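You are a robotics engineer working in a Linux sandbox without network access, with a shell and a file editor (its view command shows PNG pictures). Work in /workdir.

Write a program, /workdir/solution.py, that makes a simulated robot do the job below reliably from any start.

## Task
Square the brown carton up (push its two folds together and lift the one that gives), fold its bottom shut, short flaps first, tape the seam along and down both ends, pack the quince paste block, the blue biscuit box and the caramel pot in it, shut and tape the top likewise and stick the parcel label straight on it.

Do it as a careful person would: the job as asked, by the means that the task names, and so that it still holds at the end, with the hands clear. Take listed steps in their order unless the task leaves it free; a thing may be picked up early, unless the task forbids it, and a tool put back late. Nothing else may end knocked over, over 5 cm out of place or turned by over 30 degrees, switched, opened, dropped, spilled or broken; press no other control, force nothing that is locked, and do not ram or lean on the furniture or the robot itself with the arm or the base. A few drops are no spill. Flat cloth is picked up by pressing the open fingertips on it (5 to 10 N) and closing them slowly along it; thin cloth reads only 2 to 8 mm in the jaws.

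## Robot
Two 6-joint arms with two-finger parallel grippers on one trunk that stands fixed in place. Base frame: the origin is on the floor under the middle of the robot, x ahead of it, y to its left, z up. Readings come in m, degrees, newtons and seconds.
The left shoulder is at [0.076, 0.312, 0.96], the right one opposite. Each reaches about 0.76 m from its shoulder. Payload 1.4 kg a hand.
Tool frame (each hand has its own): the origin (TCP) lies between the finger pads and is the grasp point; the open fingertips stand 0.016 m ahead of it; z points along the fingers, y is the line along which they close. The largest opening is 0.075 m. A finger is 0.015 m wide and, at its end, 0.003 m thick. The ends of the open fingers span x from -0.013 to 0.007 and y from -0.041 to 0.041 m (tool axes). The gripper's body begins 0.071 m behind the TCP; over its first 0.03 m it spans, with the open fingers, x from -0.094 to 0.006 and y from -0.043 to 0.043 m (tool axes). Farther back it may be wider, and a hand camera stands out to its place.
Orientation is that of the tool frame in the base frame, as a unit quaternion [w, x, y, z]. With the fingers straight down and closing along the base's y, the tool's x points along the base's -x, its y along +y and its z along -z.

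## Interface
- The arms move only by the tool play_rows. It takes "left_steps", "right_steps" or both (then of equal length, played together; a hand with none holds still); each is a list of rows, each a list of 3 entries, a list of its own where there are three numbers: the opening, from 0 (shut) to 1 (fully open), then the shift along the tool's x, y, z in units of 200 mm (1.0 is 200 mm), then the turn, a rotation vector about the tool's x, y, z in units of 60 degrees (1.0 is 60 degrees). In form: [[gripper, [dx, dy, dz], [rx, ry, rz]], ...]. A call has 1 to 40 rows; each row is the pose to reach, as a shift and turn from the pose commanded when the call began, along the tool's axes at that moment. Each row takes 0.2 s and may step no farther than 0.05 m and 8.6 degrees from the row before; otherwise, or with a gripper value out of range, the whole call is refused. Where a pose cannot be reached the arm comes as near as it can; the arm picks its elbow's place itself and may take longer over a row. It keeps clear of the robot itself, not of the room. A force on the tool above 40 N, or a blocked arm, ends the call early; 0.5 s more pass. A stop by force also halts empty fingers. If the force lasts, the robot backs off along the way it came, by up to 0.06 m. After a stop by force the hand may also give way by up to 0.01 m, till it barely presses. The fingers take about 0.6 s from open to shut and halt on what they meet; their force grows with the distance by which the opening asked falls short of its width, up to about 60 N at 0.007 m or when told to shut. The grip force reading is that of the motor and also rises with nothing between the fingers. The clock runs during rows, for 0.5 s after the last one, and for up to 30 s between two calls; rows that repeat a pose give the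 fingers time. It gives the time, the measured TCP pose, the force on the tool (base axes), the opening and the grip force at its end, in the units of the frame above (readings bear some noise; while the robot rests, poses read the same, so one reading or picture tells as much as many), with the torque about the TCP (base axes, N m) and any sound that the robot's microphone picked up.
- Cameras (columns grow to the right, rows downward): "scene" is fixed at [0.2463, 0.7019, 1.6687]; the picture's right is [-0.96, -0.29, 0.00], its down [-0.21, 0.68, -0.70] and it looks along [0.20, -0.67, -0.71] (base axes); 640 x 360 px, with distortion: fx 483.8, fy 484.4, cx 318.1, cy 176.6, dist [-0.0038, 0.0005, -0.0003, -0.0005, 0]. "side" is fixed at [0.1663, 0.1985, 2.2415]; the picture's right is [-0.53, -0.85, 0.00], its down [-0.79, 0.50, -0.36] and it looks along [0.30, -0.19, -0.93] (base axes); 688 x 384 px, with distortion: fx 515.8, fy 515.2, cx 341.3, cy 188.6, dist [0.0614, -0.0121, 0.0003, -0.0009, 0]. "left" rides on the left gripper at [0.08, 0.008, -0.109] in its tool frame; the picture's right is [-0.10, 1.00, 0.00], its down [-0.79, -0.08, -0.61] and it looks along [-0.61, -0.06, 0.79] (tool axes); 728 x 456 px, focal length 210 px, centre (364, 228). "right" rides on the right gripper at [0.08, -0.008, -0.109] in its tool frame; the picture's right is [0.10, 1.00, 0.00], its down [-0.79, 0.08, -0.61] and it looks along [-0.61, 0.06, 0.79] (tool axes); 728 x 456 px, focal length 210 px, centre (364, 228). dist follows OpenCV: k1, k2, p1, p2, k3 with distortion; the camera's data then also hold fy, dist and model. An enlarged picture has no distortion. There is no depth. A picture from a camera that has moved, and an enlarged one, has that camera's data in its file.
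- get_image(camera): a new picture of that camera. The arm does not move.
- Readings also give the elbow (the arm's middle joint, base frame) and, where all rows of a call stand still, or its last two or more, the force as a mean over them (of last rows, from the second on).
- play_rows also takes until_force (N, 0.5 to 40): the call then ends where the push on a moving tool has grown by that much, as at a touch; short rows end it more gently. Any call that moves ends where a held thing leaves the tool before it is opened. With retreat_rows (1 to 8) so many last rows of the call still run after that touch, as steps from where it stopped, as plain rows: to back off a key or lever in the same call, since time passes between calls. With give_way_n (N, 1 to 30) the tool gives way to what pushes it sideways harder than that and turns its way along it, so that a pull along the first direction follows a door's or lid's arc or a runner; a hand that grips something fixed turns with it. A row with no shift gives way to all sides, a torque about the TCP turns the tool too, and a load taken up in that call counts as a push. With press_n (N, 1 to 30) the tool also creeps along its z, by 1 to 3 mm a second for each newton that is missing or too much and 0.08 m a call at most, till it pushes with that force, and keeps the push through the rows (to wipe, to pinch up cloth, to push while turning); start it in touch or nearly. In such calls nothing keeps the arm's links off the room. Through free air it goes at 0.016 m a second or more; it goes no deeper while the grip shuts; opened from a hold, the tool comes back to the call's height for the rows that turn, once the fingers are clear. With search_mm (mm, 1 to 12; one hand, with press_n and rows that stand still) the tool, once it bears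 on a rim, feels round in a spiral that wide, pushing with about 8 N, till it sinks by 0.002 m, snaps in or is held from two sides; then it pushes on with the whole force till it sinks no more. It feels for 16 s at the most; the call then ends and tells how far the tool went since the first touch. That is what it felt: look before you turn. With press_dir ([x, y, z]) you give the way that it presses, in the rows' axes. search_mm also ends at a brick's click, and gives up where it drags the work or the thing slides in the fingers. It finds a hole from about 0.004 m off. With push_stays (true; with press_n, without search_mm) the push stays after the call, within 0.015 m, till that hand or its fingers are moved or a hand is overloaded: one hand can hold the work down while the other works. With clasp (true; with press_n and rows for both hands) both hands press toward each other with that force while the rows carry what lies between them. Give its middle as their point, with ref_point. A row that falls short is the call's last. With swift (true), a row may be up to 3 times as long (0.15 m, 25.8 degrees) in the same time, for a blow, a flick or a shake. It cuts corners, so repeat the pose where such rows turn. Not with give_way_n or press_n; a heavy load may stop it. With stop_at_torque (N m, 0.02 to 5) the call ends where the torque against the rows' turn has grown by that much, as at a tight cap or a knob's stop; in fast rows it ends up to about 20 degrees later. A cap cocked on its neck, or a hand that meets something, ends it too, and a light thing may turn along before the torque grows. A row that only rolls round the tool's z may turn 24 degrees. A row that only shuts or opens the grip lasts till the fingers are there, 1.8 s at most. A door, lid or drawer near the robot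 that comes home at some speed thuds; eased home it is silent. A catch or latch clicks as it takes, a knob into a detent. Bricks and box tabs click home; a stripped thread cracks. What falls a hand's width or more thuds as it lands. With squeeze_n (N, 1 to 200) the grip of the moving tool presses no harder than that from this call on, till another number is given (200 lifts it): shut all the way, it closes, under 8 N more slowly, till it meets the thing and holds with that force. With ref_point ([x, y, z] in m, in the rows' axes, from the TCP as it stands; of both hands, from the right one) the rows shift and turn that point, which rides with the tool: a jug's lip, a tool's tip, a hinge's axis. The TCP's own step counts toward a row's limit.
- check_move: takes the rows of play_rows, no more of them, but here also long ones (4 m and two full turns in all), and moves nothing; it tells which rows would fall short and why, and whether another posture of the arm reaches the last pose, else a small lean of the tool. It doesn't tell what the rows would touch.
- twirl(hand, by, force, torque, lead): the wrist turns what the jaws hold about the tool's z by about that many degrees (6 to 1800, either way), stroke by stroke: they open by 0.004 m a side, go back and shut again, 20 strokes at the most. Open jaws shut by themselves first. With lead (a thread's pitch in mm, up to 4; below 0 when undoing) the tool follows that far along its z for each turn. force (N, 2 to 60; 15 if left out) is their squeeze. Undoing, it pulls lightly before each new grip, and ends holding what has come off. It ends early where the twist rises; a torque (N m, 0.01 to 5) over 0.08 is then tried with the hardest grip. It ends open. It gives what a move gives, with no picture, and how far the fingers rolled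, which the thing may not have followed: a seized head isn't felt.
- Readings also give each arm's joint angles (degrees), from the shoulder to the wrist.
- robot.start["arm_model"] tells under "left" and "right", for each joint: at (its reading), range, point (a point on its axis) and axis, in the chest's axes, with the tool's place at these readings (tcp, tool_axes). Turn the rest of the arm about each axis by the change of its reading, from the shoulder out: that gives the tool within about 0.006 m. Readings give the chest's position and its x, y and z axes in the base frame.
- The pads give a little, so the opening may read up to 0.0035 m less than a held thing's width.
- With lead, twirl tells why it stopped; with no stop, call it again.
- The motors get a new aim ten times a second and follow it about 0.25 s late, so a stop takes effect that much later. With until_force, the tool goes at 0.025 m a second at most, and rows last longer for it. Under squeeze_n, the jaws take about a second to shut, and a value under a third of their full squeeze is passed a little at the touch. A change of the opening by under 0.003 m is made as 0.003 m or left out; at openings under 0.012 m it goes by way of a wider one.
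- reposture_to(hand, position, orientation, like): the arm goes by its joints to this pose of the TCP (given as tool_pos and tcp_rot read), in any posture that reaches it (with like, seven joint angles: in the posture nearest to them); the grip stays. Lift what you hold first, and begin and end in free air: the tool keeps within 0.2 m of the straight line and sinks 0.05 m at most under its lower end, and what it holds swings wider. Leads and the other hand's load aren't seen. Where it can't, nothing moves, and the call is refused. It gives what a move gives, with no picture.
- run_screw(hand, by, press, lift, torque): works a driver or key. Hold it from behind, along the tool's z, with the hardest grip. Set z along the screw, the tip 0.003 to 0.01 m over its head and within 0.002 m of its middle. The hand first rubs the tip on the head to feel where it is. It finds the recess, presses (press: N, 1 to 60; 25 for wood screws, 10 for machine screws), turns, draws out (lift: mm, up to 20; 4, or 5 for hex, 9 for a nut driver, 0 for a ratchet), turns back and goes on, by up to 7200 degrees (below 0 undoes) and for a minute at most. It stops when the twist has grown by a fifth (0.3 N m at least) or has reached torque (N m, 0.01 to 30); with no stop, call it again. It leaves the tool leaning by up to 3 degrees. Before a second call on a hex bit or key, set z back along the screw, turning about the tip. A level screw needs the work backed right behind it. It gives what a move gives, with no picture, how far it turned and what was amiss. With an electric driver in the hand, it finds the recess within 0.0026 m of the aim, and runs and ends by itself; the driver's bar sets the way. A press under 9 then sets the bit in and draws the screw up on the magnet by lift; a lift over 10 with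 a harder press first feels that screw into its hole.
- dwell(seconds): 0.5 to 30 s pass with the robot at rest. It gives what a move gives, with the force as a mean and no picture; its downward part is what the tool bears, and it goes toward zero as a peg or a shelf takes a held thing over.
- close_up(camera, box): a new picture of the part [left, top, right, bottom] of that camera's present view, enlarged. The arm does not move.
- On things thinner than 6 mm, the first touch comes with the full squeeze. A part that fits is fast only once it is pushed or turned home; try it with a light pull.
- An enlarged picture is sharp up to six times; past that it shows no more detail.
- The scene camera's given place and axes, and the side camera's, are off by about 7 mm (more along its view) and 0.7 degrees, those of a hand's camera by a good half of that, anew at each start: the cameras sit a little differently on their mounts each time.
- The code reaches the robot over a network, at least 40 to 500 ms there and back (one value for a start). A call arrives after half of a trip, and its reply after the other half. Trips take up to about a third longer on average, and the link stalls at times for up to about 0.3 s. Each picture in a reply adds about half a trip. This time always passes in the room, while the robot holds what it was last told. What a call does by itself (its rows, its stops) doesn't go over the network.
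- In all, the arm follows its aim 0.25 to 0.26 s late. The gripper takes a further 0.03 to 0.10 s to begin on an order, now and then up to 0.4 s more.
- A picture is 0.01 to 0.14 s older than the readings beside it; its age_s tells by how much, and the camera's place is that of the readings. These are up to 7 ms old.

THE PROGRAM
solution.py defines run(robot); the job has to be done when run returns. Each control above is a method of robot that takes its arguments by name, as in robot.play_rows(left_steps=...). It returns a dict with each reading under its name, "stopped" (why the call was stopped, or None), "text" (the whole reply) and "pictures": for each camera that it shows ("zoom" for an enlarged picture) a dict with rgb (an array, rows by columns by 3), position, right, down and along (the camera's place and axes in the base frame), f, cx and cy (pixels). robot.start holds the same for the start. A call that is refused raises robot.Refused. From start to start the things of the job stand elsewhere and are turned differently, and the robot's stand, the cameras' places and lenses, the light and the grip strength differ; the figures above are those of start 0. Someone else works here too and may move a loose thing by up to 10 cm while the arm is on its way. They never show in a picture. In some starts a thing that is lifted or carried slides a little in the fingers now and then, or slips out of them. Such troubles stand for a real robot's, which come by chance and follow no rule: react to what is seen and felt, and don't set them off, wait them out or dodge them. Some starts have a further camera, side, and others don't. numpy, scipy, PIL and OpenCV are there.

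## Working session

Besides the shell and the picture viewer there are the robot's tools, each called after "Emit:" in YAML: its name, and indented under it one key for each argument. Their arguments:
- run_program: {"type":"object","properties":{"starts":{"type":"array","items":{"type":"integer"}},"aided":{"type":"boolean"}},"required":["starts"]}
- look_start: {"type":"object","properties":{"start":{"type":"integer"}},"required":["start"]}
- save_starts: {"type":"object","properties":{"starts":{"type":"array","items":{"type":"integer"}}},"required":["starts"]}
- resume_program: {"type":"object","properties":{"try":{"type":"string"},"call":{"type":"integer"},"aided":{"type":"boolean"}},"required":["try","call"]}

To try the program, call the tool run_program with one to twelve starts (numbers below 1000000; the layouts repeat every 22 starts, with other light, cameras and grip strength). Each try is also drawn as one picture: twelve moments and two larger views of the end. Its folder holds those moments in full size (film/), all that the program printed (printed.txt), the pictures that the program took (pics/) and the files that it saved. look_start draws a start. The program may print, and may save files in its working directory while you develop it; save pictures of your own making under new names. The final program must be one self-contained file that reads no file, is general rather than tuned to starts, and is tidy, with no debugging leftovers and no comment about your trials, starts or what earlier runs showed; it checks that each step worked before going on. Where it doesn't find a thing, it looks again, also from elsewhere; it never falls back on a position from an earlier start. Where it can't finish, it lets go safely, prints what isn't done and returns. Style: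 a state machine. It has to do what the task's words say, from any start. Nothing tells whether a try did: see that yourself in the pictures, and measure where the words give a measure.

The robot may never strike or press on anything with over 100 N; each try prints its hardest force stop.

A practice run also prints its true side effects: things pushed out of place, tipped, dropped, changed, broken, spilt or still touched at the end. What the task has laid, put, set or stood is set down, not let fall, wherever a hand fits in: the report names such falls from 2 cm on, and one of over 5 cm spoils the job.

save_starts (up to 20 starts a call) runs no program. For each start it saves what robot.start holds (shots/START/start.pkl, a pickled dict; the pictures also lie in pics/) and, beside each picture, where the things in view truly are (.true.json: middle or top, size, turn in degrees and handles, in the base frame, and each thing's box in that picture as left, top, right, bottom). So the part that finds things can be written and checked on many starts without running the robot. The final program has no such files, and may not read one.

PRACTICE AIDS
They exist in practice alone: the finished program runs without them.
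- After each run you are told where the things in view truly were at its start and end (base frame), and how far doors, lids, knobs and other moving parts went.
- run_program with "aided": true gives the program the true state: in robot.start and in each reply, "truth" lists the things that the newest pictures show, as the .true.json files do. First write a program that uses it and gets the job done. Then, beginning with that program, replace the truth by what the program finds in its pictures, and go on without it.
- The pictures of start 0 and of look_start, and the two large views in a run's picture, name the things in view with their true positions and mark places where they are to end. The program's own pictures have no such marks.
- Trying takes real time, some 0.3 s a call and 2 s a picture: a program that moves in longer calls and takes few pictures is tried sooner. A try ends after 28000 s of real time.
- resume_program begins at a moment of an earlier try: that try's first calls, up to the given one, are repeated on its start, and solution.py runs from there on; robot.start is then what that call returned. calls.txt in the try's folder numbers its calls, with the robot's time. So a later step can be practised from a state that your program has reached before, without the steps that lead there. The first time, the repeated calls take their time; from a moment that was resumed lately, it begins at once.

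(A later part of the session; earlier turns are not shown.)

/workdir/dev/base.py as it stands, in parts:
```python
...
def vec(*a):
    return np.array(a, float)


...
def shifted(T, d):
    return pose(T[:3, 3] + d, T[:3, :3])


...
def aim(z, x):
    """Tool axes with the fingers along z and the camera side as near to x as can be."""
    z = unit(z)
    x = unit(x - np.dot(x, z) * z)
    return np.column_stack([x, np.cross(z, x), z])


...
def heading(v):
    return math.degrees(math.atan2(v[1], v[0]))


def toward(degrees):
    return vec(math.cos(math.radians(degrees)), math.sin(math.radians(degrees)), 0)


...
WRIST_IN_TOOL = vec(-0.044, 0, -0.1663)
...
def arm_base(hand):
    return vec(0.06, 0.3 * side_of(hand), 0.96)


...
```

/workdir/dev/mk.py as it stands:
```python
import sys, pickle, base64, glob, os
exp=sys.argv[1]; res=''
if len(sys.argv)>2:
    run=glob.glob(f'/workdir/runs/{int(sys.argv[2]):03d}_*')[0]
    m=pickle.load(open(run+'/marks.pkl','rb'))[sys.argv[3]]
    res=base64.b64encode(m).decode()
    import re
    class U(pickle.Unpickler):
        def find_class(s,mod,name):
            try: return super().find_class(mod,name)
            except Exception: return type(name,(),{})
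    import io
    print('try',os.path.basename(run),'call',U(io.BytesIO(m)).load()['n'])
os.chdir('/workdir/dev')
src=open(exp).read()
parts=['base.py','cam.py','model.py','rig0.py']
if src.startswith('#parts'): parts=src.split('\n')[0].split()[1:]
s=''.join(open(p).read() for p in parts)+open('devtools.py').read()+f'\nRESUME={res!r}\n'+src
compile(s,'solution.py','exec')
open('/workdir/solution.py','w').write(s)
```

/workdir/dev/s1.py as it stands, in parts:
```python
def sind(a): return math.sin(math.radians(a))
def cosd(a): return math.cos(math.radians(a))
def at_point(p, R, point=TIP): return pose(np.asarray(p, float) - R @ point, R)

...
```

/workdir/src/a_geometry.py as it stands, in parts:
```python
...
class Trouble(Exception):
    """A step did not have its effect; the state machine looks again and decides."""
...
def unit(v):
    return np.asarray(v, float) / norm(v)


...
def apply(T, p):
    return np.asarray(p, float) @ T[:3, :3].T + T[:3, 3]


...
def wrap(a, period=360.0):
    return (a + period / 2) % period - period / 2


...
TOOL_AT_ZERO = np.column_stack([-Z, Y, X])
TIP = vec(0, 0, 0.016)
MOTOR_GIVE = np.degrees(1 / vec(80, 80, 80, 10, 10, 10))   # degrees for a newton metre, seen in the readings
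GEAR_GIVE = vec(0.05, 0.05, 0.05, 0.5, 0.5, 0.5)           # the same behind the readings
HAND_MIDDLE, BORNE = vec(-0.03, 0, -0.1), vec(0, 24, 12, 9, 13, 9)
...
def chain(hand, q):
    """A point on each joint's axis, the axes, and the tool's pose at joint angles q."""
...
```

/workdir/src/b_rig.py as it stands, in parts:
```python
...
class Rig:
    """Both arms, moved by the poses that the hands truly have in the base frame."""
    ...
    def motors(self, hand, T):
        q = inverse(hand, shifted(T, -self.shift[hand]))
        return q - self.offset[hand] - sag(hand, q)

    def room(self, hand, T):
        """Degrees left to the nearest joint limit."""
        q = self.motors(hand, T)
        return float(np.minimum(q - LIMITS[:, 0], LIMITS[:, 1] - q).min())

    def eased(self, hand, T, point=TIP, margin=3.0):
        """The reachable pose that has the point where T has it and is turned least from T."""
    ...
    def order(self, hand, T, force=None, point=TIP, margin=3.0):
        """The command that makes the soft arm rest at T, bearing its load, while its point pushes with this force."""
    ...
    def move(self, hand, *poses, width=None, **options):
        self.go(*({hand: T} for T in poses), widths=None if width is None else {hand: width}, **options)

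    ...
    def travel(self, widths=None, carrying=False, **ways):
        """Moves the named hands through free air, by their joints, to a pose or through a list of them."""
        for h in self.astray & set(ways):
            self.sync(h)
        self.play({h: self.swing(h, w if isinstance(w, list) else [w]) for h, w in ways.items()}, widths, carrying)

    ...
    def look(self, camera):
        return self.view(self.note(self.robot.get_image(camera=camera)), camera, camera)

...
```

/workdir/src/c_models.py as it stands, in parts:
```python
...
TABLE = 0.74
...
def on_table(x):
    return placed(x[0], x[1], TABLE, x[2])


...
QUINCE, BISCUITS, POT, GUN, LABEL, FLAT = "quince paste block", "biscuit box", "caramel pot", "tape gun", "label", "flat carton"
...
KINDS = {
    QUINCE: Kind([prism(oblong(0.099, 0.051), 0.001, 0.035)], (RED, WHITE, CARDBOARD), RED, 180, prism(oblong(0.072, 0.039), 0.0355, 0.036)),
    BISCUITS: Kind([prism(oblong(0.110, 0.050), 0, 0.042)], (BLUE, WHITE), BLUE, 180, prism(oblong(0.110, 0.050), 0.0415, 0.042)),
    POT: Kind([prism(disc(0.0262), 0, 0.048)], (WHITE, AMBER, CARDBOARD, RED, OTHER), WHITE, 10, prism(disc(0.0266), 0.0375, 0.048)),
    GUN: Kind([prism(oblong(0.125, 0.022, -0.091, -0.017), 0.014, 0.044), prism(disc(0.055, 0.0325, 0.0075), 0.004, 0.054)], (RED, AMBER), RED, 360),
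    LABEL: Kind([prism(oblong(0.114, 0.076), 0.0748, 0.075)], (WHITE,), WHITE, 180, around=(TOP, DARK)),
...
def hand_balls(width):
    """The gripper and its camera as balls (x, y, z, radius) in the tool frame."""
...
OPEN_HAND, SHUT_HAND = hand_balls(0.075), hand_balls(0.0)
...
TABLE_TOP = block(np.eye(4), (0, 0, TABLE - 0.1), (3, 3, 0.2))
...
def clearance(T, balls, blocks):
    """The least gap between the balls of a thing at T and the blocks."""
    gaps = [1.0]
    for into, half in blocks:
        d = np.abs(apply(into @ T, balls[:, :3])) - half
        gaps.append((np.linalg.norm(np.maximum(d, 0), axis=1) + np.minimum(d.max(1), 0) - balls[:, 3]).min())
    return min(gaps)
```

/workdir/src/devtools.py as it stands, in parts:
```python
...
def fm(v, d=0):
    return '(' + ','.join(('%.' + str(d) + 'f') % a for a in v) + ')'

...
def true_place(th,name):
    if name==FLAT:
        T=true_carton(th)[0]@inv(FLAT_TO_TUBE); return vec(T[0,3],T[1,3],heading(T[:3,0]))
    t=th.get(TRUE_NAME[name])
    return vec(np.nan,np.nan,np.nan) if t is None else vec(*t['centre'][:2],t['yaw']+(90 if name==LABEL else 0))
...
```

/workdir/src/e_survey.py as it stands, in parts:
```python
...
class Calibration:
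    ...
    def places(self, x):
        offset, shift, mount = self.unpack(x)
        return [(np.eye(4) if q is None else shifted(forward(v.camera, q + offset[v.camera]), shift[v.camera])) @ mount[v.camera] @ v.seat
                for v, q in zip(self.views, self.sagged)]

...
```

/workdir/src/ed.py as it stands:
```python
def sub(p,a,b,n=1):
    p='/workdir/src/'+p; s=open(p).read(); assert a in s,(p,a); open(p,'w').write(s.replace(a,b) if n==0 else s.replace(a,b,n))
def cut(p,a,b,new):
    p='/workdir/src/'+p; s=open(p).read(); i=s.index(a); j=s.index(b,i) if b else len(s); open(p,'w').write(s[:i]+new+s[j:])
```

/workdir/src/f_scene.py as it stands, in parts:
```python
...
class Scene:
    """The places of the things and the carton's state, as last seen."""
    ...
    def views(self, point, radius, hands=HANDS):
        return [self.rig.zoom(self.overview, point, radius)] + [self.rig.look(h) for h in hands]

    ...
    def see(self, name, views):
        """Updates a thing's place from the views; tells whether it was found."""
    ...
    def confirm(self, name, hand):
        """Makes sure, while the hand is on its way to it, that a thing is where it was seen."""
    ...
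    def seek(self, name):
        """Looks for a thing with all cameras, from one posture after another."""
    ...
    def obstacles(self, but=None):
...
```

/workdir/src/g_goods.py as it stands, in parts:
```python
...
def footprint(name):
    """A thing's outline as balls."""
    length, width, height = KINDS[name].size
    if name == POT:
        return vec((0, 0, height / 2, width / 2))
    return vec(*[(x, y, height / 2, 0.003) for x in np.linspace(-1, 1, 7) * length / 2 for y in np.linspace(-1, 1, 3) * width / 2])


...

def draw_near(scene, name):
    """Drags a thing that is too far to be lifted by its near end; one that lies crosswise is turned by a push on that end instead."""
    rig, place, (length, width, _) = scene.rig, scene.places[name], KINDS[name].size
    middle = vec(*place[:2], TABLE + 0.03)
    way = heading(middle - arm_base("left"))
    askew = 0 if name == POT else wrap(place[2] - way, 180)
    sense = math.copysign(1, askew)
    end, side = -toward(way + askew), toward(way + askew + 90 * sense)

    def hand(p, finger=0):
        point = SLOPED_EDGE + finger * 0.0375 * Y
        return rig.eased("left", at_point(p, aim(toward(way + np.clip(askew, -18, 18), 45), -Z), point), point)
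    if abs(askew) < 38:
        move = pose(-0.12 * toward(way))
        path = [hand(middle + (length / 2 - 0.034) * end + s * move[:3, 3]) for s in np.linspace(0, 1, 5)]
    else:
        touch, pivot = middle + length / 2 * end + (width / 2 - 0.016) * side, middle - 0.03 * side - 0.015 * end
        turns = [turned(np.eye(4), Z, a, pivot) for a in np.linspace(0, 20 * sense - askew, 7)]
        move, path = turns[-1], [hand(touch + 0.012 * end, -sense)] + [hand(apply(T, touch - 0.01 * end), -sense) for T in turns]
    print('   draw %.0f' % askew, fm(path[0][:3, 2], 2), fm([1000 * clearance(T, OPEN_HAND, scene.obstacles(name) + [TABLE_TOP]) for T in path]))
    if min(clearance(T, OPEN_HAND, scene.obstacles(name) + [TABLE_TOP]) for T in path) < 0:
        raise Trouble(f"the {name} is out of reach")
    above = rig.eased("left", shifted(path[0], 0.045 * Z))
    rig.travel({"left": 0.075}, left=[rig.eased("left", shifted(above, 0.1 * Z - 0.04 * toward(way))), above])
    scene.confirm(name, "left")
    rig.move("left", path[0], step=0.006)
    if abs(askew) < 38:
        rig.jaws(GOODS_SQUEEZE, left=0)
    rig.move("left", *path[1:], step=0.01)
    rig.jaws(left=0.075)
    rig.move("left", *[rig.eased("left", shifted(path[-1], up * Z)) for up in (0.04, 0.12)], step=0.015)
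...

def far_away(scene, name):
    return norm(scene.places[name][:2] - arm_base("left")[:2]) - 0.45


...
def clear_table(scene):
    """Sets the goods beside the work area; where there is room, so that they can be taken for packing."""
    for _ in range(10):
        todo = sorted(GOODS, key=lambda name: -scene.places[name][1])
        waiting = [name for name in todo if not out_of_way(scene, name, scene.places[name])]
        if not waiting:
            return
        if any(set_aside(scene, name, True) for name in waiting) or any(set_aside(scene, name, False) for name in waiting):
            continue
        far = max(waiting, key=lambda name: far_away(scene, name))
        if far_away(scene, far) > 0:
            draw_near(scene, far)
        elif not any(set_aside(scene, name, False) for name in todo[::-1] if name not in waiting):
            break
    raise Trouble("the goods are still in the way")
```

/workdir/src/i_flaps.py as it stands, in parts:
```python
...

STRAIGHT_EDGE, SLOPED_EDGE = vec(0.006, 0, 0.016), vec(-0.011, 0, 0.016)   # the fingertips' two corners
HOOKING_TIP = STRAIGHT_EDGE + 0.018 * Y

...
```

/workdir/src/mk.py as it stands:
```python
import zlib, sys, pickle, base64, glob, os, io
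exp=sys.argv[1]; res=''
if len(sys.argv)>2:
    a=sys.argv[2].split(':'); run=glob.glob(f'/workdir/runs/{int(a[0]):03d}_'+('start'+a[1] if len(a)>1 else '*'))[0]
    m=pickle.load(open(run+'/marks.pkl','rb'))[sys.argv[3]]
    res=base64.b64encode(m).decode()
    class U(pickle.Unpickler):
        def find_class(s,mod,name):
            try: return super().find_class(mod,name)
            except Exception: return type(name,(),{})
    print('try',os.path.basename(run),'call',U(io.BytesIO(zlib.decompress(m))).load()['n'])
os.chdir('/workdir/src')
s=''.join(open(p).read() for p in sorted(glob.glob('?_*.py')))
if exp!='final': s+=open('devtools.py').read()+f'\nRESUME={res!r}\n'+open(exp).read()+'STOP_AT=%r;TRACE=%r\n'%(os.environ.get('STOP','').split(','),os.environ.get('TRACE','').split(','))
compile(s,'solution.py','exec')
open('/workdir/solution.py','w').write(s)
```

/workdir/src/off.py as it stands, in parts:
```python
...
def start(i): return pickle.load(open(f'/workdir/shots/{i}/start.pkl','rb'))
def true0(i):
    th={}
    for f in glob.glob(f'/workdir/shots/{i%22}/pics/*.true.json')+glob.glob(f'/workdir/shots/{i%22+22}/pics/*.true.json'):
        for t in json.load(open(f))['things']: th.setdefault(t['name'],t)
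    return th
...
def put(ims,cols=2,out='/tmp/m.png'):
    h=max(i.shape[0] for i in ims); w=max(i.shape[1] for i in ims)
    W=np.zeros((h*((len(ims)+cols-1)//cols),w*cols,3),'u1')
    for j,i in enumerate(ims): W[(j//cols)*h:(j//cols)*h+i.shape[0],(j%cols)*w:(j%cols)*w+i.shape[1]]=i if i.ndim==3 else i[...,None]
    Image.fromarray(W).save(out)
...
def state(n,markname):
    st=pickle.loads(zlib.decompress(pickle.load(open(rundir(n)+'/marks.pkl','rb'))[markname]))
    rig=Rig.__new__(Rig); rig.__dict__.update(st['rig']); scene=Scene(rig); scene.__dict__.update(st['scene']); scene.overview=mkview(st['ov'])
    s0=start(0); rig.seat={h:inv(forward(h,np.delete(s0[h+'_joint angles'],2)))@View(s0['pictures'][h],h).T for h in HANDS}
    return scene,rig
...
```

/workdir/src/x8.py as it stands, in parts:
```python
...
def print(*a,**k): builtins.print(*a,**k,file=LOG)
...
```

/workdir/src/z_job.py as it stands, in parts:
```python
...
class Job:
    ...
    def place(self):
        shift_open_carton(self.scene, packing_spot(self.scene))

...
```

```bash
cd /workdir/src; cat > /tmp/t1.py <<'E'
exec(open('/workdir/src/off.py').read())
sc=state('80:8','clear37'); scene=sc[0] if isinstance(sc,tuple) else sc; rig=scene.rig
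print(rig.offset['left'],rig.shift['left'])
way=-8
for sense in (-1,1):
  for phi in (0,10,20,30,45,60):
    o=[]
    for pitch in (8,14,20,28,40):
      best=(0,0)
      for dip in (-20,0,20,35):
        R=aim(toward(way+sense*phi,pitch),toward(way+sense*(phi+90),dip))
        for d in np.arange(.8,.55,-.002):
            T=at_point(arm_base('left')*(1,1,0)+d*toward(way)+(TABLE+.022)*Z,R,STRAIGHT_EDGE)
            if rig.room('left',T)>2:
                pts=chain('left',rig.motors('left',T))[0]
                if clearance(T,SHUT_HAND,[TABLE_TOP])>0.008: best=max(best,(round(d*1000),dip,round(1000*(pts[3][2]-TABLE))))
                break
      o.append(best)
    print(sense,phi,o)
E
python3 /tmp/t1.py
```

```text
[-0.3165 -0.3636  0.6584 -0.894  -1.9084  1.5386] [-0.0001  0.0057  0.0086]
-1 0 [(0, 0), (0, 0), (756, 0, 108), (748, 0, 141), (732, -20, 175)]
-1 10 [(0, 0), (0, 0), (742, 0, 109), (734, 0, 142), (718, -20, 176)]
-1 20 [(0, 0), (0, 0), (722, 35, 137), (714, 0, 144), (698, -20, 178)]
-1 30 [(0, 0), (0, 0), (698, 35, 141), (688, 0, 149), (672, -20, 182)]
-1 45 [(0, 0), (0, 0), (654, 35, 151), (642, 35, 181), (624, -20, 190)]
-1 60 [(0, 0), (0, 0), (592, 35, 169), (580, 35, 195), (564, 35, 225)]
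1 0 [(0, 0), (0, 0), (754, 0, 108), (746, 0, 141), (730, -20, 175)]
1 10 [(0, 0), (0, 0), (740, 0, 109), (732, 0, 142), (716, -20, 176)]
1 20 [(0, 0), (0, 0), (720, 35, 137), (710, 0, 145), (696, -20, 179)]
1 30 [(0, 0), (0, 0), (696, 35, 141), (684, 35, 172), (668, -20, 182)]
1 45 [(0, 0), (0, 0), (650, 35, 152), (638, 35, 182), (620, -20, 190)]
1 60 [(0, 0), (0, 0), (586, 35, 171), (576, 35, 196), (560, 35, 225)]
```

```bash
cd /workdir/src; cp g_goods.py /tmp/g_goods_push.py; cat > /tmp/e.py <<'E'
from ed import *
cut('g_goods.py','def draw_near','def far_away','''def draw_near(scene, name):
    """Draws a thing that is too far to be taken toward the left shoulder, with the slanting fingers over its far edge."""
    rig, place, (length, width, height) = scene.rig, scene.places[name], KINDS[name].size
    top, blocks = vec(*place[:2], TABLE + height), scene.obstacles(name) + [TABLE_TOP]
    way = heading(top - arm_base("left"))
    out = toward(way)
    edge = width / 2 if name == POT else 1 / max(abs(2 * cosd(place[2] - way) / length), abs(2 * sind(place[2] - way) / width))
    holds = (at_point(top + edge * out, aim(toward(way, pitch), toward(way + 90, dip)), STRAIGHT_EDGE - 0.016 * Z)
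             for pitch in range(55, 14, -2) for dip in range(90, 0, -10))
    T = next((T for T in holds if rig.room("left", T) > 3 and clearance(T, hand_balls(0.02), blocks) > 0.012), None)
    if T is None:
        raise Trouble(f"the {name} is out of reach")
    print('   draw', fm(T[:3, 2], 2), fm(T[:3, 1], 2))
    rig.travel({"left": 0.02}, left=[rig.eased("left", shifted(T, d)) for d in (0.14 * Z - 0.04 * out, 0.04 * Z)])
    scene.confirm(name, "left")
    rig.move("left", T, *[rig.order("left", shifted(T, -d * out), -3 * Z) for d in np.linspace(0, 0.08, 5)], step=0.006)
    rig.move("left", *[rig.eased("left", shifted(T, up * Z - 0.08 * out)) for up in (0.01, 0.1)], step=0.015)
    scene.places[name] = place - 0.075 * out
    if not scene.see(name, [rig.look("left")]):
        scene.seek(name)


''')
E
PYTHONPATH=. python3 /tmp/e.py; STOP=drag,square TRACE=clear,split python3 mk.py x8.py 80:8 clear37
```

```text
try 080_start8 call 37
```

Emit:
resume_program:
  try: "080_start8"
  call: 89
  aided: true

```text
start 8: the program ran to its end; ended at 121 s after 54 calls; force stops 0; side effects: none; picture: runs/086_start8/film.png
truly, at the start (base frame, m): brown carton middle [0.541, -0.153, 0.742], turned -90.0 degrees; quince paste block middle [0.768, 0.151, 0.758], turned 88.0 degrees; brown carton inside top [0.496, -0.153, 0.813], turned -90.0 degrees; blue biscuit box middle [0.496, 0.056, 0.761], turned -56.0 degrees; caramel pot middle [0.485, 0.167, 0.764], turned -101.0 degrees; parcel label middle [0.756, -0.034, 0.815], turned -100.0 degrees; brown carton front bottom flap middle [0.454, -0.153, 0.742], turned to 0.0 degrees (shut 90.0, open 0.0); brown carton left bottom flap middle [0.458, -0.118, 0.748], turned to 0.0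 degrees (shut 90.0, open 0.0); brown carton back bottom flap middle [0.455, -0.293, 0.751], turned to 0.0 degrees (shut 90.0, open 0.0); brown carton right bottom flap middle [0.459, -0.328, 0.744], turned to -0.0 degrees (shut 90.0, open 0.0); brown carton left wall middle [0.541, -0.118, 0.748], turned to 2.0 degrees (shut 90.0, open 0.0); brown carton back wall middle [0.541, -0.293, 0.751], turned to 178.0 degrees (shut 90.0, open 0.0); brown carton right wall middle [0.542, -0.328, 0.744], turned to 2.0 degrees (shut 90.0, open 0.0); brown carton left top flap middle [0.623, -0.117, 0.748], turned to 0.0 degrees (shut 90.0, open 0.0); brown carton front top flap middle [0.627, -0.152, 0.742], turned to 0.0 degrees (shut 90.0, open 0.0); brown carton back top flap middle [0.628, -0.292, 0.751], turned to 0.0 degrees (shut 90.0, open 0.0)
truly, at the end (base frame, m): brown carton middle [0.541, -0.153, 0.742], turned -90.0 degrees; quince paste block middle [0.768, 0.151, 0.758], turned 88.0 degrees; brown carton inside top [0.496, -0.153, 0.813], turned -90.0 degrees; blue biscuit box middle [0.588, 0.336, 0.761], turned -60.0 degrees; caramel pot middle [0.437, 0.333, 0.764], turned 3.0 degrees; parcel label middle [0.756, -0.034, 0.815], turned -100.0 degrees; brown carton back bottom flap middle [0.455, -0.293, 0.751], turned to 0.0 degrees (shut 90.0, open 0.0); brown carton right bottom flap middle [0.459, -0.328, 0.744], turned to -0.0 degrees (shut 90.0, open 0.0); brown carton back wall middle [0.541, -0.293, 0.751], turned to 178.0 degrees (shut 90.0, open 0.0); brown carton right wall middle [0.542, -0.328, 0.744], turned to 2.0 degrees (shut 90.0, open 0.0); brown carton front bottom flap middle [0.454, -0.153, 0.742], turned to 0.0 degrees (shut 90.0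, open 0.0); brown carton left bottom flap middle [0.458, -0.118, 0.748], turned to 0.0 degrees (shut 90.0, open 0.0)
truly, parts that move: brown carton front bottom flap turns from 90 (shut) to 0 (open) degrees: 0 at the start, 0 to 0 on the way, 0 at the end; brown carton left bottom flap turns from 90 (shut) to 0 (open) degrees: 0 at the start, 0 to 0 on the way, 0 at the end; brown carton back bottom flap turns from 90 (shut) to 0 (open) degrees: 0 at the start, 0 to 0 on the way, 0 at the end; brown carton right bottom flap turns from 90 (shut) to 0 (open) degrees: -0 at the start, -0 to -0 on the way, -0 at the end; brown carton left wall turns from 90 (shut) to 0 (open) degrees: 2 at the start, 2 to 2 on the way, 2 at the end; brown carton back wall turns from 90 (shut) to 0 (open) degrees: 178 at the start, 178 to 178 on the way, 178 at the end; brown carton right wall turns from 90 (shut) to 0 (open) degrees: 2 at the start, 2 to 2 on the way, 2 at the end; brown carton left top flap turns from 90 (shut) to 0 (open) degrees: 0 at the start, 0 to 0 on the way, 0 at the end
clear !39[the quince paste block is out of reach] clear !52[the quince paste block is out of reach] clear !65[the quince paste block is out of reach] clear !78[the quince paste block is out of reach]
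[]
```

```bash
cd /workdir/runs; head -36 086_start8/log.txt | sed 's/b([^)]*) c([^)]*)//' | cut -c1-200; grep -a -c . 086_start8/log.txt
```

```text
MARK clear39 t79

   at trouble L p(583,340,891) e(-0,-0,0) 0.0d F(7,0,0) o74.9 | R p(317,-339,1108) e(-0,0,-0) 0.0d F(1,-1,0) o0.0
 T: sq2.0  p(540,-153,814) x(1.00,0.01,0.00) y(-0.01,1.00,0.00)
clear: the quince paste block is out of reach
  @42 q(768,151,88)  (583,342,873) (0,1,0)
  @43 q(768,151,88)  (583,342,873) (1,-0,1)
  @44 q(768,151,88)  (583,342,873) (1,-0,-0)
  @46 q(768,151,88)  (582,342,871) (1,0,-1)
  @47 q(768,151,88)  (572,355,950) (-0,-1,-0)
  @48 q(768,151,88)  (572,355,999) (-2,-1,-3)
   tube (538,-224,0,2) e (-3,-1,-0,-0) tilt0 a0.98
MARK clear52 t90

   at trouble L p(333,272,1069) e(2,-1,1) 0.4d F(2,1,1) o74.9 | R p(315,-341,1109) e(-0,-2,2) 0.5d F(-0,-2,2) o15.1
 T: sq2.0  p(541,-153,814) x(1.00,0.00,-0.00) y(-0.00,1.00,0.00)
clear: the quince paste block is out of reach
  @55 q(768,151,88)  (337,266,1053) (0,0,1)
  @56 q(768,151,88)  (337,266,1053) (0,-0,2)
  @57 q(768,151,88)  (337,266,1053) (1,1,1)
  @59 q(768,151,88)  (337,266,1053) (0,0,0)
  @60 q(768,151,88)  (303,289,1115) (1,-2,-3)
  @61 q(768,151,88)  (303,289,1116) (-0,0,-1)
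   tube (538,-224,0,2) e (-3,-1,-0,-0) tilt0 a0.98
MARK clear65 t101

   at trouble L p(331,272,1067) e(0,-0,-0) 0.2d F(2,2,1) o74.9 | R p(315,-340,1108) e(0,-1,1) 0.4d F(1,-1,2) o29.9
 T: sq2.0  p(541,-153,814) x(1.00,0.00,-0.00) y(-0.00,1.00,0.00)
clear: the quince paste block is out of reach
  @68 q(768,151,88)  (335,265,1052) (1,1,0)
  @69 q(768,151,88)  (335,265,1052) (0,0,1)
  @70 q(768,151,88)  (335,265,1052) (0,1,0)
  @72 q(768,151,88)  (335,266,1052) (-0,1,-0)
  @73 q(768,151,88)  (302,290,1115) (-0,-2,-2)
  @74 q(768,151,88)  (302,289,1115) (-0,0,-1)
   tube (538,-224,0,2) e (-3,-1,-0,-0) tilt0 a0.97
45
```

```bash
cd /workdir/src; cat > /tmp/t1.py <<'E'
exec(open('/workdir/src/off.py').read())
sc=state('80:8','clear37'); scene=sc[0] if isinstance(sc,tuple) else sc; rig=scene.rig
blocks=scene.obstacles(QUINCE)[:2]; print(list(scene.places))
for y in (.151,.175):
  p=vec(.794,y,TABLE+.036); way=heading(p-arm_base('left'))
  for pitch in (16,19,22,25,28,31):
    o=[]
    for dip in (170,150,135,120,90,60,45,30,10):
        R=aim(toward(way,pitch),toward(way+90,dip))
        for b in np.arange(.03,-.03,-.001):
            T=at_point(p,R,STRAIGHT_EDGE-b*Z)
            if rig.room('left',T)>2: break
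        o.append('%3.0f/%3.0f/%2.0f'%(1000*b,1000*clearance(T,SHUT_HAND,[TABLE_TOP]),1000*clearance(T,SHUT_HAND,blocks)))
    print(y,pitch,*o)
E
python3 /tmp/t1.py
```

```text
['label', 'tape gun', 'biscuit box', 'quince paste block', 'caramel pot']
0.151 16  11/ 18/80  10/ 18/91  10/  3/102   9/ -8/106   9/-18/96   9/ -8/67   9/  4/51   9/ 18/46  10/ 18/49
0.151 19   9/ 24/81   8/ 26/92   6/ 12/105   5/  0/107   4/-10/97   5/  0/69   6/ 12/52   7/ 26/46   8/ 24/49
0.151 22   7/ 30/81   4/ 32/95   2/ 21/107  -0/ 10/109  -2/  0/99  -1/ 10/72   1/ 21/55   3/ 33/48   6/ 30/49
0.151 25   3/ 32/82  -1/ 34/97  -4/ 31/111  -7/ 20/112  -9/ 11/102  -7/ 20/75  -5/ 31/59  -2/ 35/51   2/ 32/50
0.151 28  -2/ 34/84  -7/ 37/100 -11/ 40/115 -15/ 32/116 -18/ 23/106 -15/ 32/80 -12/ 41/64  -8/ 38/54  -3/ 35/51
0.151 31  -8/ 38/88 -15/ 42/102 -20/ 45/118 -24/ 46/121 -28/ 37/111 -25/ 46/87 -20/ 45/69 -16/ 43/60  -9/ 38/53
0.175 16  15/ 17/93  15/ 17/103  14/  2/115  14/-10/125  13/-19/115  13/ -9/83  14/  2/66  14/ 17/60  14/ 17/65
0.175 19  14/ 22/93  12/ 24/105  11/ 10/117  10/ -1/126   9/-11/116   9/ -1/84  10/ 10/68  11/ 25/61  13/ 22/64
0.175 22  11/ 28/93   8/ 31/107   6/ 19/120   4/  8/128   3/ -2/117   4/  8/86   6/ 19/69   8/ 31/61  10/ 28/65
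0.175 25   8/ 30/94   4/ 32/108   1/ 29/123  -2/ 18/130  -4/  9/119  -2/ 18/89  -0/ 29/72   3/ 33/63   7/ 30/65
0.175 28   3/ 32/96  -2/ 35/111  -6/ 38/126 -10/ 30/134 -13/ 21/123 -10/ 30/93  -7/ 38/75  -3/ 36/66   2/ 32/68
0.175 31  -3/ 35/98  -9/ 39/113 -14/ 42/129 -19/ 43/138 -23/ 34/127 -19/ 43/98 -15/ 43/80 -10/ 39/70  -4/ 36/71
```

```bash
cd /workdir/src; cat > /tmp/e.py <<'E'
from ed import *
cut('g_goods.py','def draw_near','def far_away','''def hooks(name, place):
    """Ways to get the fingers' straight edge behind a thing, best first: over its far edge, else round a far corner.

    Each is the hand's pose, the force with which it bears on the thing, and the shift that it gives it."""
    length, width, height = KINDS[name].size
    top, corners = vec(*place[:2], TABLE + height), apply(on_table(place), KINDS[name].bodies[0])
    way = heading(top - arm_base("left"))
    askew = wrap(place[2] - way, 180)
    edge = width / 2 if name == POT else 1 / max(abs(2 * cosd(askew) / length), abs(2 * sind(askew) / width))
    for pitch in range(54, 29, -2):
        yield at_point(top + edge * toward(way), aim(toward(way, pitch), -Z), STRAIGHT_EDGE - 0.015 * Z), -3 * Z, -0.09 * toward(way)
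    for swing in np.copysign(range(40, 0, -2), askew):
        across = toward(way + swing + math.copysign(90, askew))
        corner = vec(*corners[np.argmin(corners @ across), :2], TABLE + 0.026)
        yield at_point(corner, aim(toward(way + swing, 19), across), STRAIGHT_EDGE - 0.006 * Z), across, 0.04 * across - 0.005 * toward(way)


def draw_near(scene, name):
    """Draws a thing that is too far to be taken toward the left shoulder."""
    rig, place, blocks = scene.rig, scene.places[name], scene.obstacles(name) + [TABLE_TOP]
    for T, force, shift in hooks(name, place):
        if rig.room("left", T) > 3 and min(clearance(shifted(T, s * shift), hand_balls(0.014), blocks) for s in (0, 0.5, 1)) > 0.008:
            break
    else:
        raise Trouble(f"the {name} is out of reach")
    print('   draw', fm(T[:3, 2], 2), fm(T[:3, 1], 2))
    off = -0.014 * unit(force)
    rig.travel({"left": 0.014 if force[2] else 0}, left=[rig.eased("left", shifted(T, off + up * Z)) for up in (0.13, 0.04)])
    scene.confirm(name, "left")
    rig.move("left", shifted(T, off), *[rig.order("left", shifted(T, s * shift), force) for s in np.linspace(0, 1, 4)], step=0.006)
    rig.move("left", *[rig.eased("left", shifted(T, shift + off + up * Z)) for up in (0, 0.1)], step=0.015)
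    scene.places[name] = place + shift
    if not scene.see(name, scene.views(on_table(place)[:3, 3], 0.15, ["left"])):
        scene.seek(name)


''')
sub('g_goods.py','for _ in range(10):','for _ in range(16):')
sub('i_flaps.py','''STRAIGHT_EDGE, SLOPED_EDGE = vec(0.006, 0, 0.016), vec(-0.011, 0, 0.016)   # the fingertips' two corners
''','')
sub('a_geometry.py','''TIP = vec(0, 0, 0.016)
''','''TIP = vec(0, 0, 0.016)
STRAIGHT_EDGE = vec(0.006, 0, 0.016)                       # the fingertips' corner on the camera's side
''')
E
PYTHONPATH=. python3 /tmp/e.py; grep -n SLOPED ?_*.py; STOP=drag,square TRACE=clear,split python3 mk.py x8.py 80:8 clear37
```

```text
try 080_start8 call 37
```

Emit:
resume_program:
  try: "080_start8"
  call: 89
  aided: true

```text
start 8: the program ran to its end; ended at 121 s after 54 calls; force stops 0; side effects: none; picture: runs/087_start8/film.png
truly, at the start (base frame, m): brown carton middle [0.541, -0.153, 0.742], turned -90.0 degrees; quince paste block middle [0.768, 0.151, 0.758], turned 88.0 degrees; brown carton inside top [0.496, -0.153, 0.813], turned -90.0 degrees; blue biscuit box middle [0.496, 0.056, 0.761], turned -56.0 degrees; caramel pot middle [0.485, 0.167, 0.764], turned -101.0 degrees; parcel label middle [0.756, -0.034, 0.815], turned -100.0 degrees; brown carton front bottom flap middle [0.454, -0.153, 0.742], turned to 0.0 degrees (shut 90.0, open 0.0); brown carton left bottom flap middle [0.458, -0.118, 0.748], turned to 0.0 degrees (shut 90.0, open 0.0); brown carton back bottom flap middle [0.455, -0.293, 0.751], turned to 0.0 degrees (shut 90.0, open 0.0); brown carton right bottom flap middle [0.459, -0.328, 0.744], turned to -0.0 degrees (shut 90.0, open 0.0); brown carton left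 wall middle [0.541, -0.118, 0.748], turned to 2.0 degrees (shut 90.0, open 0.0); brown carton back wall middle [0.541, -0.293, 0.751], turned to 178.0 degrees (shut 90.0, open 0.0); brown carton right wall middle [0.542, -0.328, 0.744], turned to 2.0 degrees (shut 90.0, open 0.0); brown carton left top flap middle [0.623, -0.117, 0.748], turned to 0.0 degrees (shut 90.0, open 0.0); brown carton front top flap middle [0.627, -0.152, 0.742], turned to 0.0 degrees (shut 90.0, open 0.0); brown carton back top flap middle [0.628, -0.292, 0.751], turned to 0.0 degrees (shut 90.0, open 0.0)
truly, at the end (base frame, m): brown carton middle [0.541, -0.153, 0.742], turned -90.0 degrees; quince paste block middle [0.768, 0.151, 0.758], turned 88.0 degrees; brown carton inside top [0.496, -0.153, 0.813], turned -90.0 degrees; blue biscuit box middle [0.588, 0.336, 0.761], turned -60.0 degrees; caramel pot middle [0.437, 0.333, 0.764], turned 3.0 degrees; parcel label middle [0.756, -0.034, 0.815], turned -100.0 degrees; brown carton back bottom flap middle [0.455, -0.293, 0.751], turned to 0.0 degrees (shut 90.0, open 0.0); brown carton right bottom flap middle [0.459, -0.328, 0.744], turned to -0.0 degrees (shut 90.0, open 0.0); brown carton back wall middle [0.541, -0.293, 0.751], turned to 178.0 degrees (shut 90.0, open 0.0); brown carton right wall middle [0.542, -0.328, 0.744], turned to 2.0 degrees (shut 90.0, open 0.0); brown carton front bottom flap middle [0.454, -0.153, 0.742], turned to 0.0 degrees (shut 90.0, open 0.0); brown carton left bottom flap middle [0.458, -0.118, 0.748], turned to 0.0 degrees (shut 90.0, open 0.0)
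truly, parts that move: brown carton front bottom flap turns from 90 (shut) to 0 (open) degrees: 0 at the start, 0 to 0 on the way, 0 at the end; brown carton left bottom flap turns from 90 (shut) to 0 (open) degrees: 0 at the start, 0 to 0 on the way, 0 at the end; brown carton back bottom flap turns from 90 (shut) to 0 (open) degrees: 0 at the start, 0 to 0 on the way, 0 at the end; brown carton right bottom flap turns from 90 (shut) to 0 (open) degrees: -0 at the start, -0 to -0 on the way, -0 at the end; brown carton left wall turns from 90 (shut) to 0 (open) degrees: 2 at the start, 2 to 2 on the way, 2 at the end; brown carton back wall turns from 90 (shut) to 0 (open) degrees: 178 at the start, 178 to 178 on the way, 178 at the end; brown carton right wall turns from 90 (shut) to 0 (open) degrees: 2 at the start, 2 to 2 on the way, 2 at the end; brown carton left top flap turns from 90 (shut) to 0 (open) degrees: 0 at the start, 0 to 0 on the way, 0 at the end
clear !39[the quince paste block is out of reach] clear !52[the quince paste block is out of reach] clear !65[the quince paste block is out of reach] clear !78[the quince paste block is out of reach]
[]
```

```bash
cd /workdir/runs; head -70 087_start8/log.txt | sed 's/b([^)]*) c([^)]*)//' | cut -c1-200; grep -a -c . 087_start8/log.txt
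```

```text
MARK clear39 t79

   at trouble L p(583,340,891) e(-0,-0,0) 0.0d F(7,0,0) o74.9 | R p(317,-339,1108) e(-0,0,-0) 0.0d F(1,-1,0) o0.0
 T: sq2.0  p(540,-153,814) x(1.00,0.01,0.00) y(-0.01,1.00,0.00)
clear: the quince paste block is out of reach
  @42 q(768,151,88)  (583,342,873) (0,1,0)
  @43 q(768,151,88)  (583,342,873) (1,-0,1)
  @44 q(768,151,88)  (583,342,873) (1,-0,-0)
  @46 q(768,151,88)  (582,342,871) (1,0,-1)
  @47 q(768,151,88)  (573,356,949) (1,-1,0)
  @48 q(768,151,88)  (571,355,1000) (5,0,0)
   tube (538,-224,0,2) e (-3,-1,-0,-0) tilt0 a0.98
MARK clear52 t90

   at trouble L p(333,271,1070) e(2,-2,2) 0.7d F(1,1,-1) o74.9 | R p(315,-342,1109) e(-0,-3,1) 0.4d F(0,-2,2) o15.1
 T: sq2.0  p(541,-153,814) x(1.00,0.00,-0.00) y(-0.00,1.00,0.00)
clear: the quince paste block is out of reach
  @55 q(768,151,88)  (338,266,1054) (0,1,2)
  @56 q(768,151,88)  (338,266,1054) (1,0,2)
  @57 q(768,151,88)  (338,266,1054) (0,1,0)
  @59 q(768,151,88)  (337,265,1054) (0,0,0)
  @60 q(768,151,88)  (305,289,1117) (1,1,0)
  @61 q(768,151,88)  (305,290,1117) (-0,0,-0)
   tube (538,-224,0,2) e (-3,-1,-0,-0) tilt0 a0.98
MARK clear65 t100

   at trouble L p(332,273,1068) e(1,-0,0) 0.3d F(1,2,2) o74.9 | R p(316,-340,1108) e(1,-1,1) 0.3d F(1,-2,2) o29.9
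 T: sq2.0  p(541,-153,814) x(1.00,0.00,-0.00) y(-0.00,1.00,0.00)
clear: the quince paste block is out of reach
  @68 q(768,151,88)  (335,266,1051) (1,0,1)
  @69 q(768,151,88)  (335,266,1051) (0,1,1)
  @70 q(768,151,88)  (335,266,1051) (1,0,1)
  @72 q(768,151,88)  (335,266,1051) (0,0,0)
  @73 q(768,151,88)  (302,289,1114) (1,-1,-0)
  @74 q(768,151,88)  (302,290,1114) (-0,-0,-0)
   tube (538,-224,0,2) e (-3,-1,-0,-0) tilt0 a0.98
MARK clear78 t110

   at trouble L p(331,275,1069) e(1,2,1) 0.1d F(1,1,2) o74.9 | R p(315,-339,1111) e(-0,0,3) 0.4d F(1,-2,3) o45.0
 T: sq2.0  p(541,-153,814) x(1.00,0.00,-0.00) y(-0.00,1.00,0.00)
clear: the quince paste block is out of reach
  @81 q(768,151,88)  (336,268,1053) (1,1,1)
  @82 q(768,151,88)  (336,268,1053) (0,1,2)
  @83 q(768,151,88)  (336,268,1053) (2,2,2)
  @85 q(768,151,88)  (336,268,1053) (1,1,-0)
  @86 q(768,151,88)  (301,293,1116) (-2,-3,-3)
  @87 q(768,151,88)  (302,293,1115) (-1,-1,-1)
   tube (538,-224,0,2) e (-3,-1,-0,-0) tilt0 a0.98
Stopped at 'clear'.
45
```

```bash
cd /workdir/src; cat > /tmp/t1.py <<'E'
exec(open('/workdir/src/off.py').read())
sc=state('80:8','clear37'); scene=sc[0] if isinstance(sc,tuple) else sc; rig=scene.rig
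p=vec(.7955,.2,TABLE+.026); way=heading(p-arm_base('left')); print(way)
for phi in (0,5,10,15):
  for pitch in (8,12,16,20):
    o=[]
    for dip in (-20,0,20,35,50):
        R=aim(toward(way-phi,pitch),toward(way-phi-90,dip))
        for b in np.arange(.03,-.03,-.001):
            T=at_point(p,R,STRAIGHT_EDGE-b*Z)
            if rig.room('left',T)>1.5: break
        o.append('%3.0f/%3.0f/%3.0f'%(1000*b,1000*clearance(T,SHUT_HAND,[TABLE_TOP]),1000*(apply(T,WRIST_IN_TOOL)[2]-TABLE)))
    print(phi,pitch,*o,fm(rig.motors('left',T)))
E
python3 /tmp/t1.py; python3 - <<'E'
import pickle
s=pickle.load(open('/workdir/shots/8/start.pkl','rb'))
print([j['range'] for j in s['arm_model']['left']['joints']] if 'joints' in s['arm_model']['left'] else s['arm_model']['left'].keys())
E
cp /workdir/shots/8/pics/000_scene.png /tmp/m.png
```

```text
-7.742568934053909
0 8   9/-35/ 33  13/ -8/ 50  16/ -2/ 66  18/-16/ 77  20/-31/ 86 (5,98,27,-28,89,38)
0 12  13/-28/ 45  15/ -2/ 61  17/  4/ 77  18/ -8/ 88  18/-22/ 97 (5,95,28,-22,89,39)
0 16  16/-22/ 56  16/  4/ 72  16/ 10/ 88  15/  1/ 99  15/-12/108 (5,94,27,-16,89,39)
0 20  16/-14/ 68  15/ 11/ 83  13/ 17/ 99  11/ 12/110  10/ -2/120 (5,92,28,-10,89,39)
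5 8   3/-34/ 34   7/ -7/ 50  10/ -1/ 67  13/-16/ 78  16/-30/ 87 (4,98,27,-27,83,38)
5 12   8/-27/ 46   9/ -1/ 62  11/  5/ 78  12/ -7/ 89  14/-21/ 98 (4,95,28,-22,83,37)
5 16  10/-20/ 58  10/  6/ 73  10/ 12/ 89  10/  3/100  11/-11/109 (4,94,27,-16,83,37)
5 20  11/-12/ 69   9/ 13/ 85   7/ 19/101   6/ 14/112   6/ -0/121 (4,92,27,-10,83,37)
10 8  -4/-33/ 35  -1/ -6/ 52   3/ -0/ 68   6/-15/ 79  10/-29/ 88 (3,97,27,-27,77,37)
10 12  -0/-25/ 47   1/  1/ 64   4/  7/ 79   6/ -6/ 90   8/-20/ 99 (3,95,28,-22,77,36)
10 16   3/-18/ 60   2/  8/ 76   2/ 14/ 92   3/  5/102   5/-10/111 (3,93,28,-15,77,35)
10 20   3/-10/ 72   1/ 16/ 88  -1/ 22/104  -1/ 16/115  -0/  2/123 (3,91,27,-9,78,35)
15 8 -14/-32/ 37 -11/ -5/ 53  -7/  1/ 69  -2/-14/ 80   2/-28/ 89 (1,97,28,-27,70,36)
15 12  -9/-24/ 49  -9/  3/ 66  -6/  9/ 82  -3/ -4/ 92   1/-19/101 (1,95,27,-21,71,34)
15 16  -7/-15/ 62  -8/ 11/ 78  -7/ 17/ 94  -5/  7/104  -2/ -8/113 (1,93,27,-14,71,33)
15 20  -7/ -6/ 76  -9/ 19/ 91 -10/ 25/107 -10/ 19/118  -8/  5/126 (1,91,27,-8,72,33)
dict_keys(['at', 'range', 'point', 'axis', 'slides', 'tcp', 'tool_axes'])
```

View /tmp/m.png

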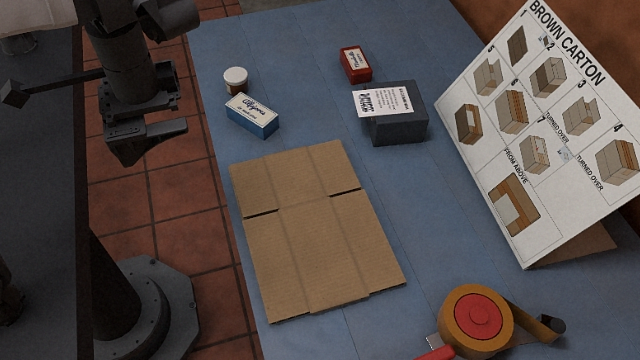

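```bash
cd /workdir/src; cat > /tmp/e.py <<'E'
from ed import *
sub('g_goods.py','''    for swing in np.copysign(range(40, 0, -2), askew):
        across = toward(way + swing + math.copysign(90, askew))
''','''    sense = math.copysign(1, askew)
    for swing in sense * np.arange(40, -5, -1):
        across = toward(way + swing + 90 * sense)
''')
sub('g_goods.py','aim(toward(way + swing, 19), across)','aim(toward(way + swing, 19), across - 0.25 * Z)')
E
PYTHONPATH=. python3 /tmp/e.py; cat > /tmp/t1.py <<'E'
exec(open('/workdir/src/off.py').read())
for s in (8,30):
    for t in json.load(open(f'/workdir/shots/{s}/pics/000_scene.true.json'))['things']:
        if 'quince' in t['name']: print(s,t['centre'])
class R: pass
for i,n in ((8,QUINCE),(14,POT),(15,QUINCE),(17,BISCUITS)):
    r=R(); r.start=start(i); rig=Rig(r); scene=Scene(rig); th=true0(i)
    scene.places={k:true_place(th,k) for k in (n,LABEL)}; blocks=scene.obstacles(n)+[TABLE_TOP]
    for sh in (-.008,0,.008):
      rig.shift['left']=sh*X
      for T,f,shift in hooks(n,scene.places[n]):
        if rig.room("left", T) > 3 and min(clearance(shifted(T, s * shift), hand_balls(0.014), blocks) for s in (0, 0.5, 1)) > 0.008:
            print(i,sh,'h%.0f p%.0f'%(heading(T[:3,2]),-math.degrees(math.asin(T[2,2]))),fm(f),'gap',fm([1000*clearance(on_table(scene.places[n]+s*shift),footprint(n),blocks[:-1]) for s in (0,.3,.6,1)])); break
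      else: print(i,sh,'none')
E
python3 /tmp/t1.py;  STOP=drag,square TRACE=clear python3 mk.py x8.py 80:8 clear37
```

```text
8 [0.768, 0.151, 0.758]
30 [0.768, 0.151, 0.758]
8 -0.008 h-10 p19 (-0,-1,-0) gap (69,57,45,30)
8 0 h-15 p19 (-0,-1,-0) gap (69,57,46,31)
8 0.008 h-20 p19 (-0,-1,-0) gap (69,57,46,33)
14 -0.008 h-11 p19 (0,1,-0) gap (15,2,-10,-27)
14 0 h-9 p19 (0,1,-0) gap (15,2,-11,-27)
14 0.008 h-34 p30 (-0,-0,-3) gap (15,8,20,48)
15 -0.008 h-19 p44 (-0,-0,-3) gap (72,93,117,149)
15 0 h-19 p46 (-0,-0,-3) gap (72,93,117,149)
15 0.008 h-19 p48 (-0,-0,-3) gap (72,93,117,149)
17 -0.008 h-8 p48 (-0,-0,-3) gap (27,29,32,47)
17 0 h-8 p50 (-0,-0,-3) gap (27,29,32,47)
17 0.008 h-8 p52 (-0,-0,-3) gap (27,29,32,47)
try 080_start8 call 37
```

```bash
cd /workdir/src; cat > /tmp/e.py <<'E'
from ed import *
sub('g_goods.py','range(54, 29, -2)','range(54, 23 if name == POT else 29, -2)')
E
PYTHONPATH=. python3 /tmp/e.py; python3 - <<'E'
exec(open('/workdir/src/off.py').read())
put([np.array(Image.open(f'/workdir/shots/{i}/pics/000_scene.png').convert('RGB'))[:300,130:530] for i in (14,15,17)],3)
E
STOP=drag,square TRACE=clear python3 mk.py x8.py 80:8 clear37
```

```text
try 080_start8 call 37
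```

View /tmp/m.png

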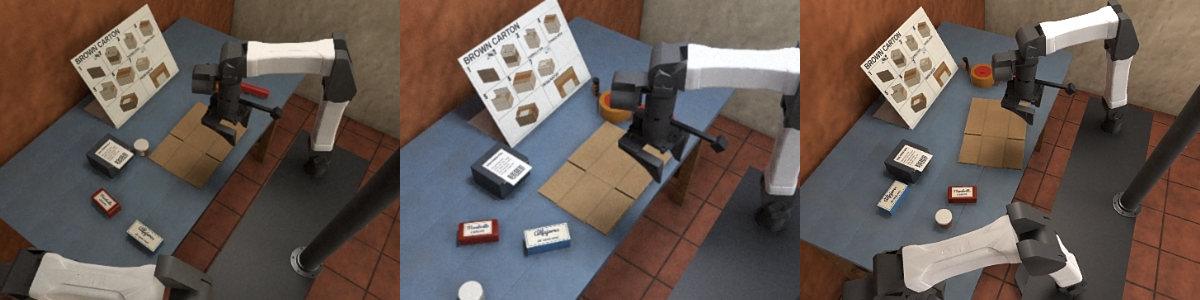

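Emit:
resume_program:
  try: "080_start8"
  call: 89
  aided: true

```text
start 8: the program ran to its end; ended at 165 s after 67 calls; force stops 0; side effects: none; picture: runs/088_start8/film.png
truly, at the start (base frame, m): brown carton middle [0.541, -0.153, 0.742], turned -90.0 degrees; quince paste block middle [0.768, 0.151, 0.758], turned 88.0 degrees; brown carton inside top [0.496, -0.153, 0.813], turned -90.0 degrees; blue biscuit box middle [0.496, 0.056, 0.761], turned -56.0 degrees; caramel pot middle [0.485, 0.167, 0.764], turned -101.0 degrees; parcel label middle [0.756, -0.034, 0.815], turned -100.0 degrees; brown carton front bottom flap middle [0.454, -0.153, 0.742], turned to 0.0 degrees (shut 90.0, open 0.0); brown carton left bottom flap middle [0.458, -0.118, 0.748], turned to 0.0 degrees (shut 90.0, open 0.0); brown carton back bottom flap middle [0.455, -0.293, 0.751], turned to 0.0 degrees (shut 90.0, open 0.0); brown carton right bottom flap middle [0.459, -0.328, 0.744], turned to -0.0 degrees (shut 90.0, open 0.0); brown carton left wall middle [0.541, -0.118, 0.748], turned to 2.0 degrees (shut 90.0, open 0.0); brown carton back wall middle [0.541, -0.293, 0.751], turned to 178.0 degrees (shut 90.0, open 0.0); brown carton right wall middle [0.542, -0.328, 0.744], turned to 2.0 degrees (shut 90.0, open 0.0); brown carton left top flap middle [0.623, -0.117, 0.748], turned to 0.0 degrees (shut 90.0, open 0.0); brown carton front top flap middle [0.627, -0.152, 0.742], turned to 0.0 degrees (shut 90.0, open 0.0); brown carton back top flap middle [0.628, -0.292, 0.751], turned to 0.0 degrees (shut 90.0, open 0.0)
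truly, at the end (base frame, m): brown carton middle [0.541, -0.153, 0.742], turned -90.0 degrees; quince paste block middle [0.517, 0.243, 0.758], turned -180.0 degrees; brown carton inside top [0.496, -0.153, 0.813], turned -90.0 degrees; blue biscuit box middle [0.588, 0.336, 0.761], turned -60.0 degrees; caramel pot middle [0.437, 0.333, 0.764], turned 3.0 degrees; parcel label middle [0.756, -0.034, 0.815], turned -100.0 degrees; brown carton back bottom flap middle [0.455, -0.293, 0.751], turned to 0.0 degrees (shut 90.0, open 0.0); brown carton right bottom flap middle [0.459, -0.328, 0.744], turned to -0.0 degrees (shut 90.0, open 0.0); brown carton back wall middle [0.541, -0.293, 0.751], turned to 178.0 degrees (shut 90.0, open 0.0); brown carton right wall middle [0.542, -0.328, 0.744], turned to 2.0 degrees (shut 90.0, open 0.0); brown carton front bottom flap middle [0.454, -0.153, 0.742], turned to 0.0 degrees (shut 90.0, open 0.0); brown carton left bottom flap middle [0.458, -0.118, 0.748], turned to 0.0 degrees (shut 90.0, open 0.0)
truly, parts that move: brown carton front bottom flap turns from 90 (shut) to 0 (open) degrees: 0 at the start, 0 to 0 on the way, 0 at the end; brown carton left bottom flap turns from 90 (shut) to 0 (open) degrees: 0 at the start, 0 to 0 on the way, 0 at the end; brown carton back bottom flap turns from 90 (shut) to 0 (open) degrees: 0 at the start, 0 to 0 on the way, 0 at the end; brown carton right bottom flap turns from 90 (shut) to 0 (open) degrees: -0 at the start, -0 to -0 on the way, -0 at the end; brown carton left wall turns from 90 (shut) to 0 (open) degrees: 2 at the start, 2 to 2 on the way, 2 at the end; brown carton back wall turns from 90 (shut) to 0 (open) degrees: 178 at the start, 178 to 178 on the way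, 178 at the end; brown carton right wall turns from 90 (shut) to 0 (open) degrees: 2 at the start, 2 to 2 on the way, 2 at the end; brown carton left top flap turns from 90 (shut) to 0 (open) degrees: 0 at the start, 0 to 0 on the way, 0 at the end
clear
[]
```

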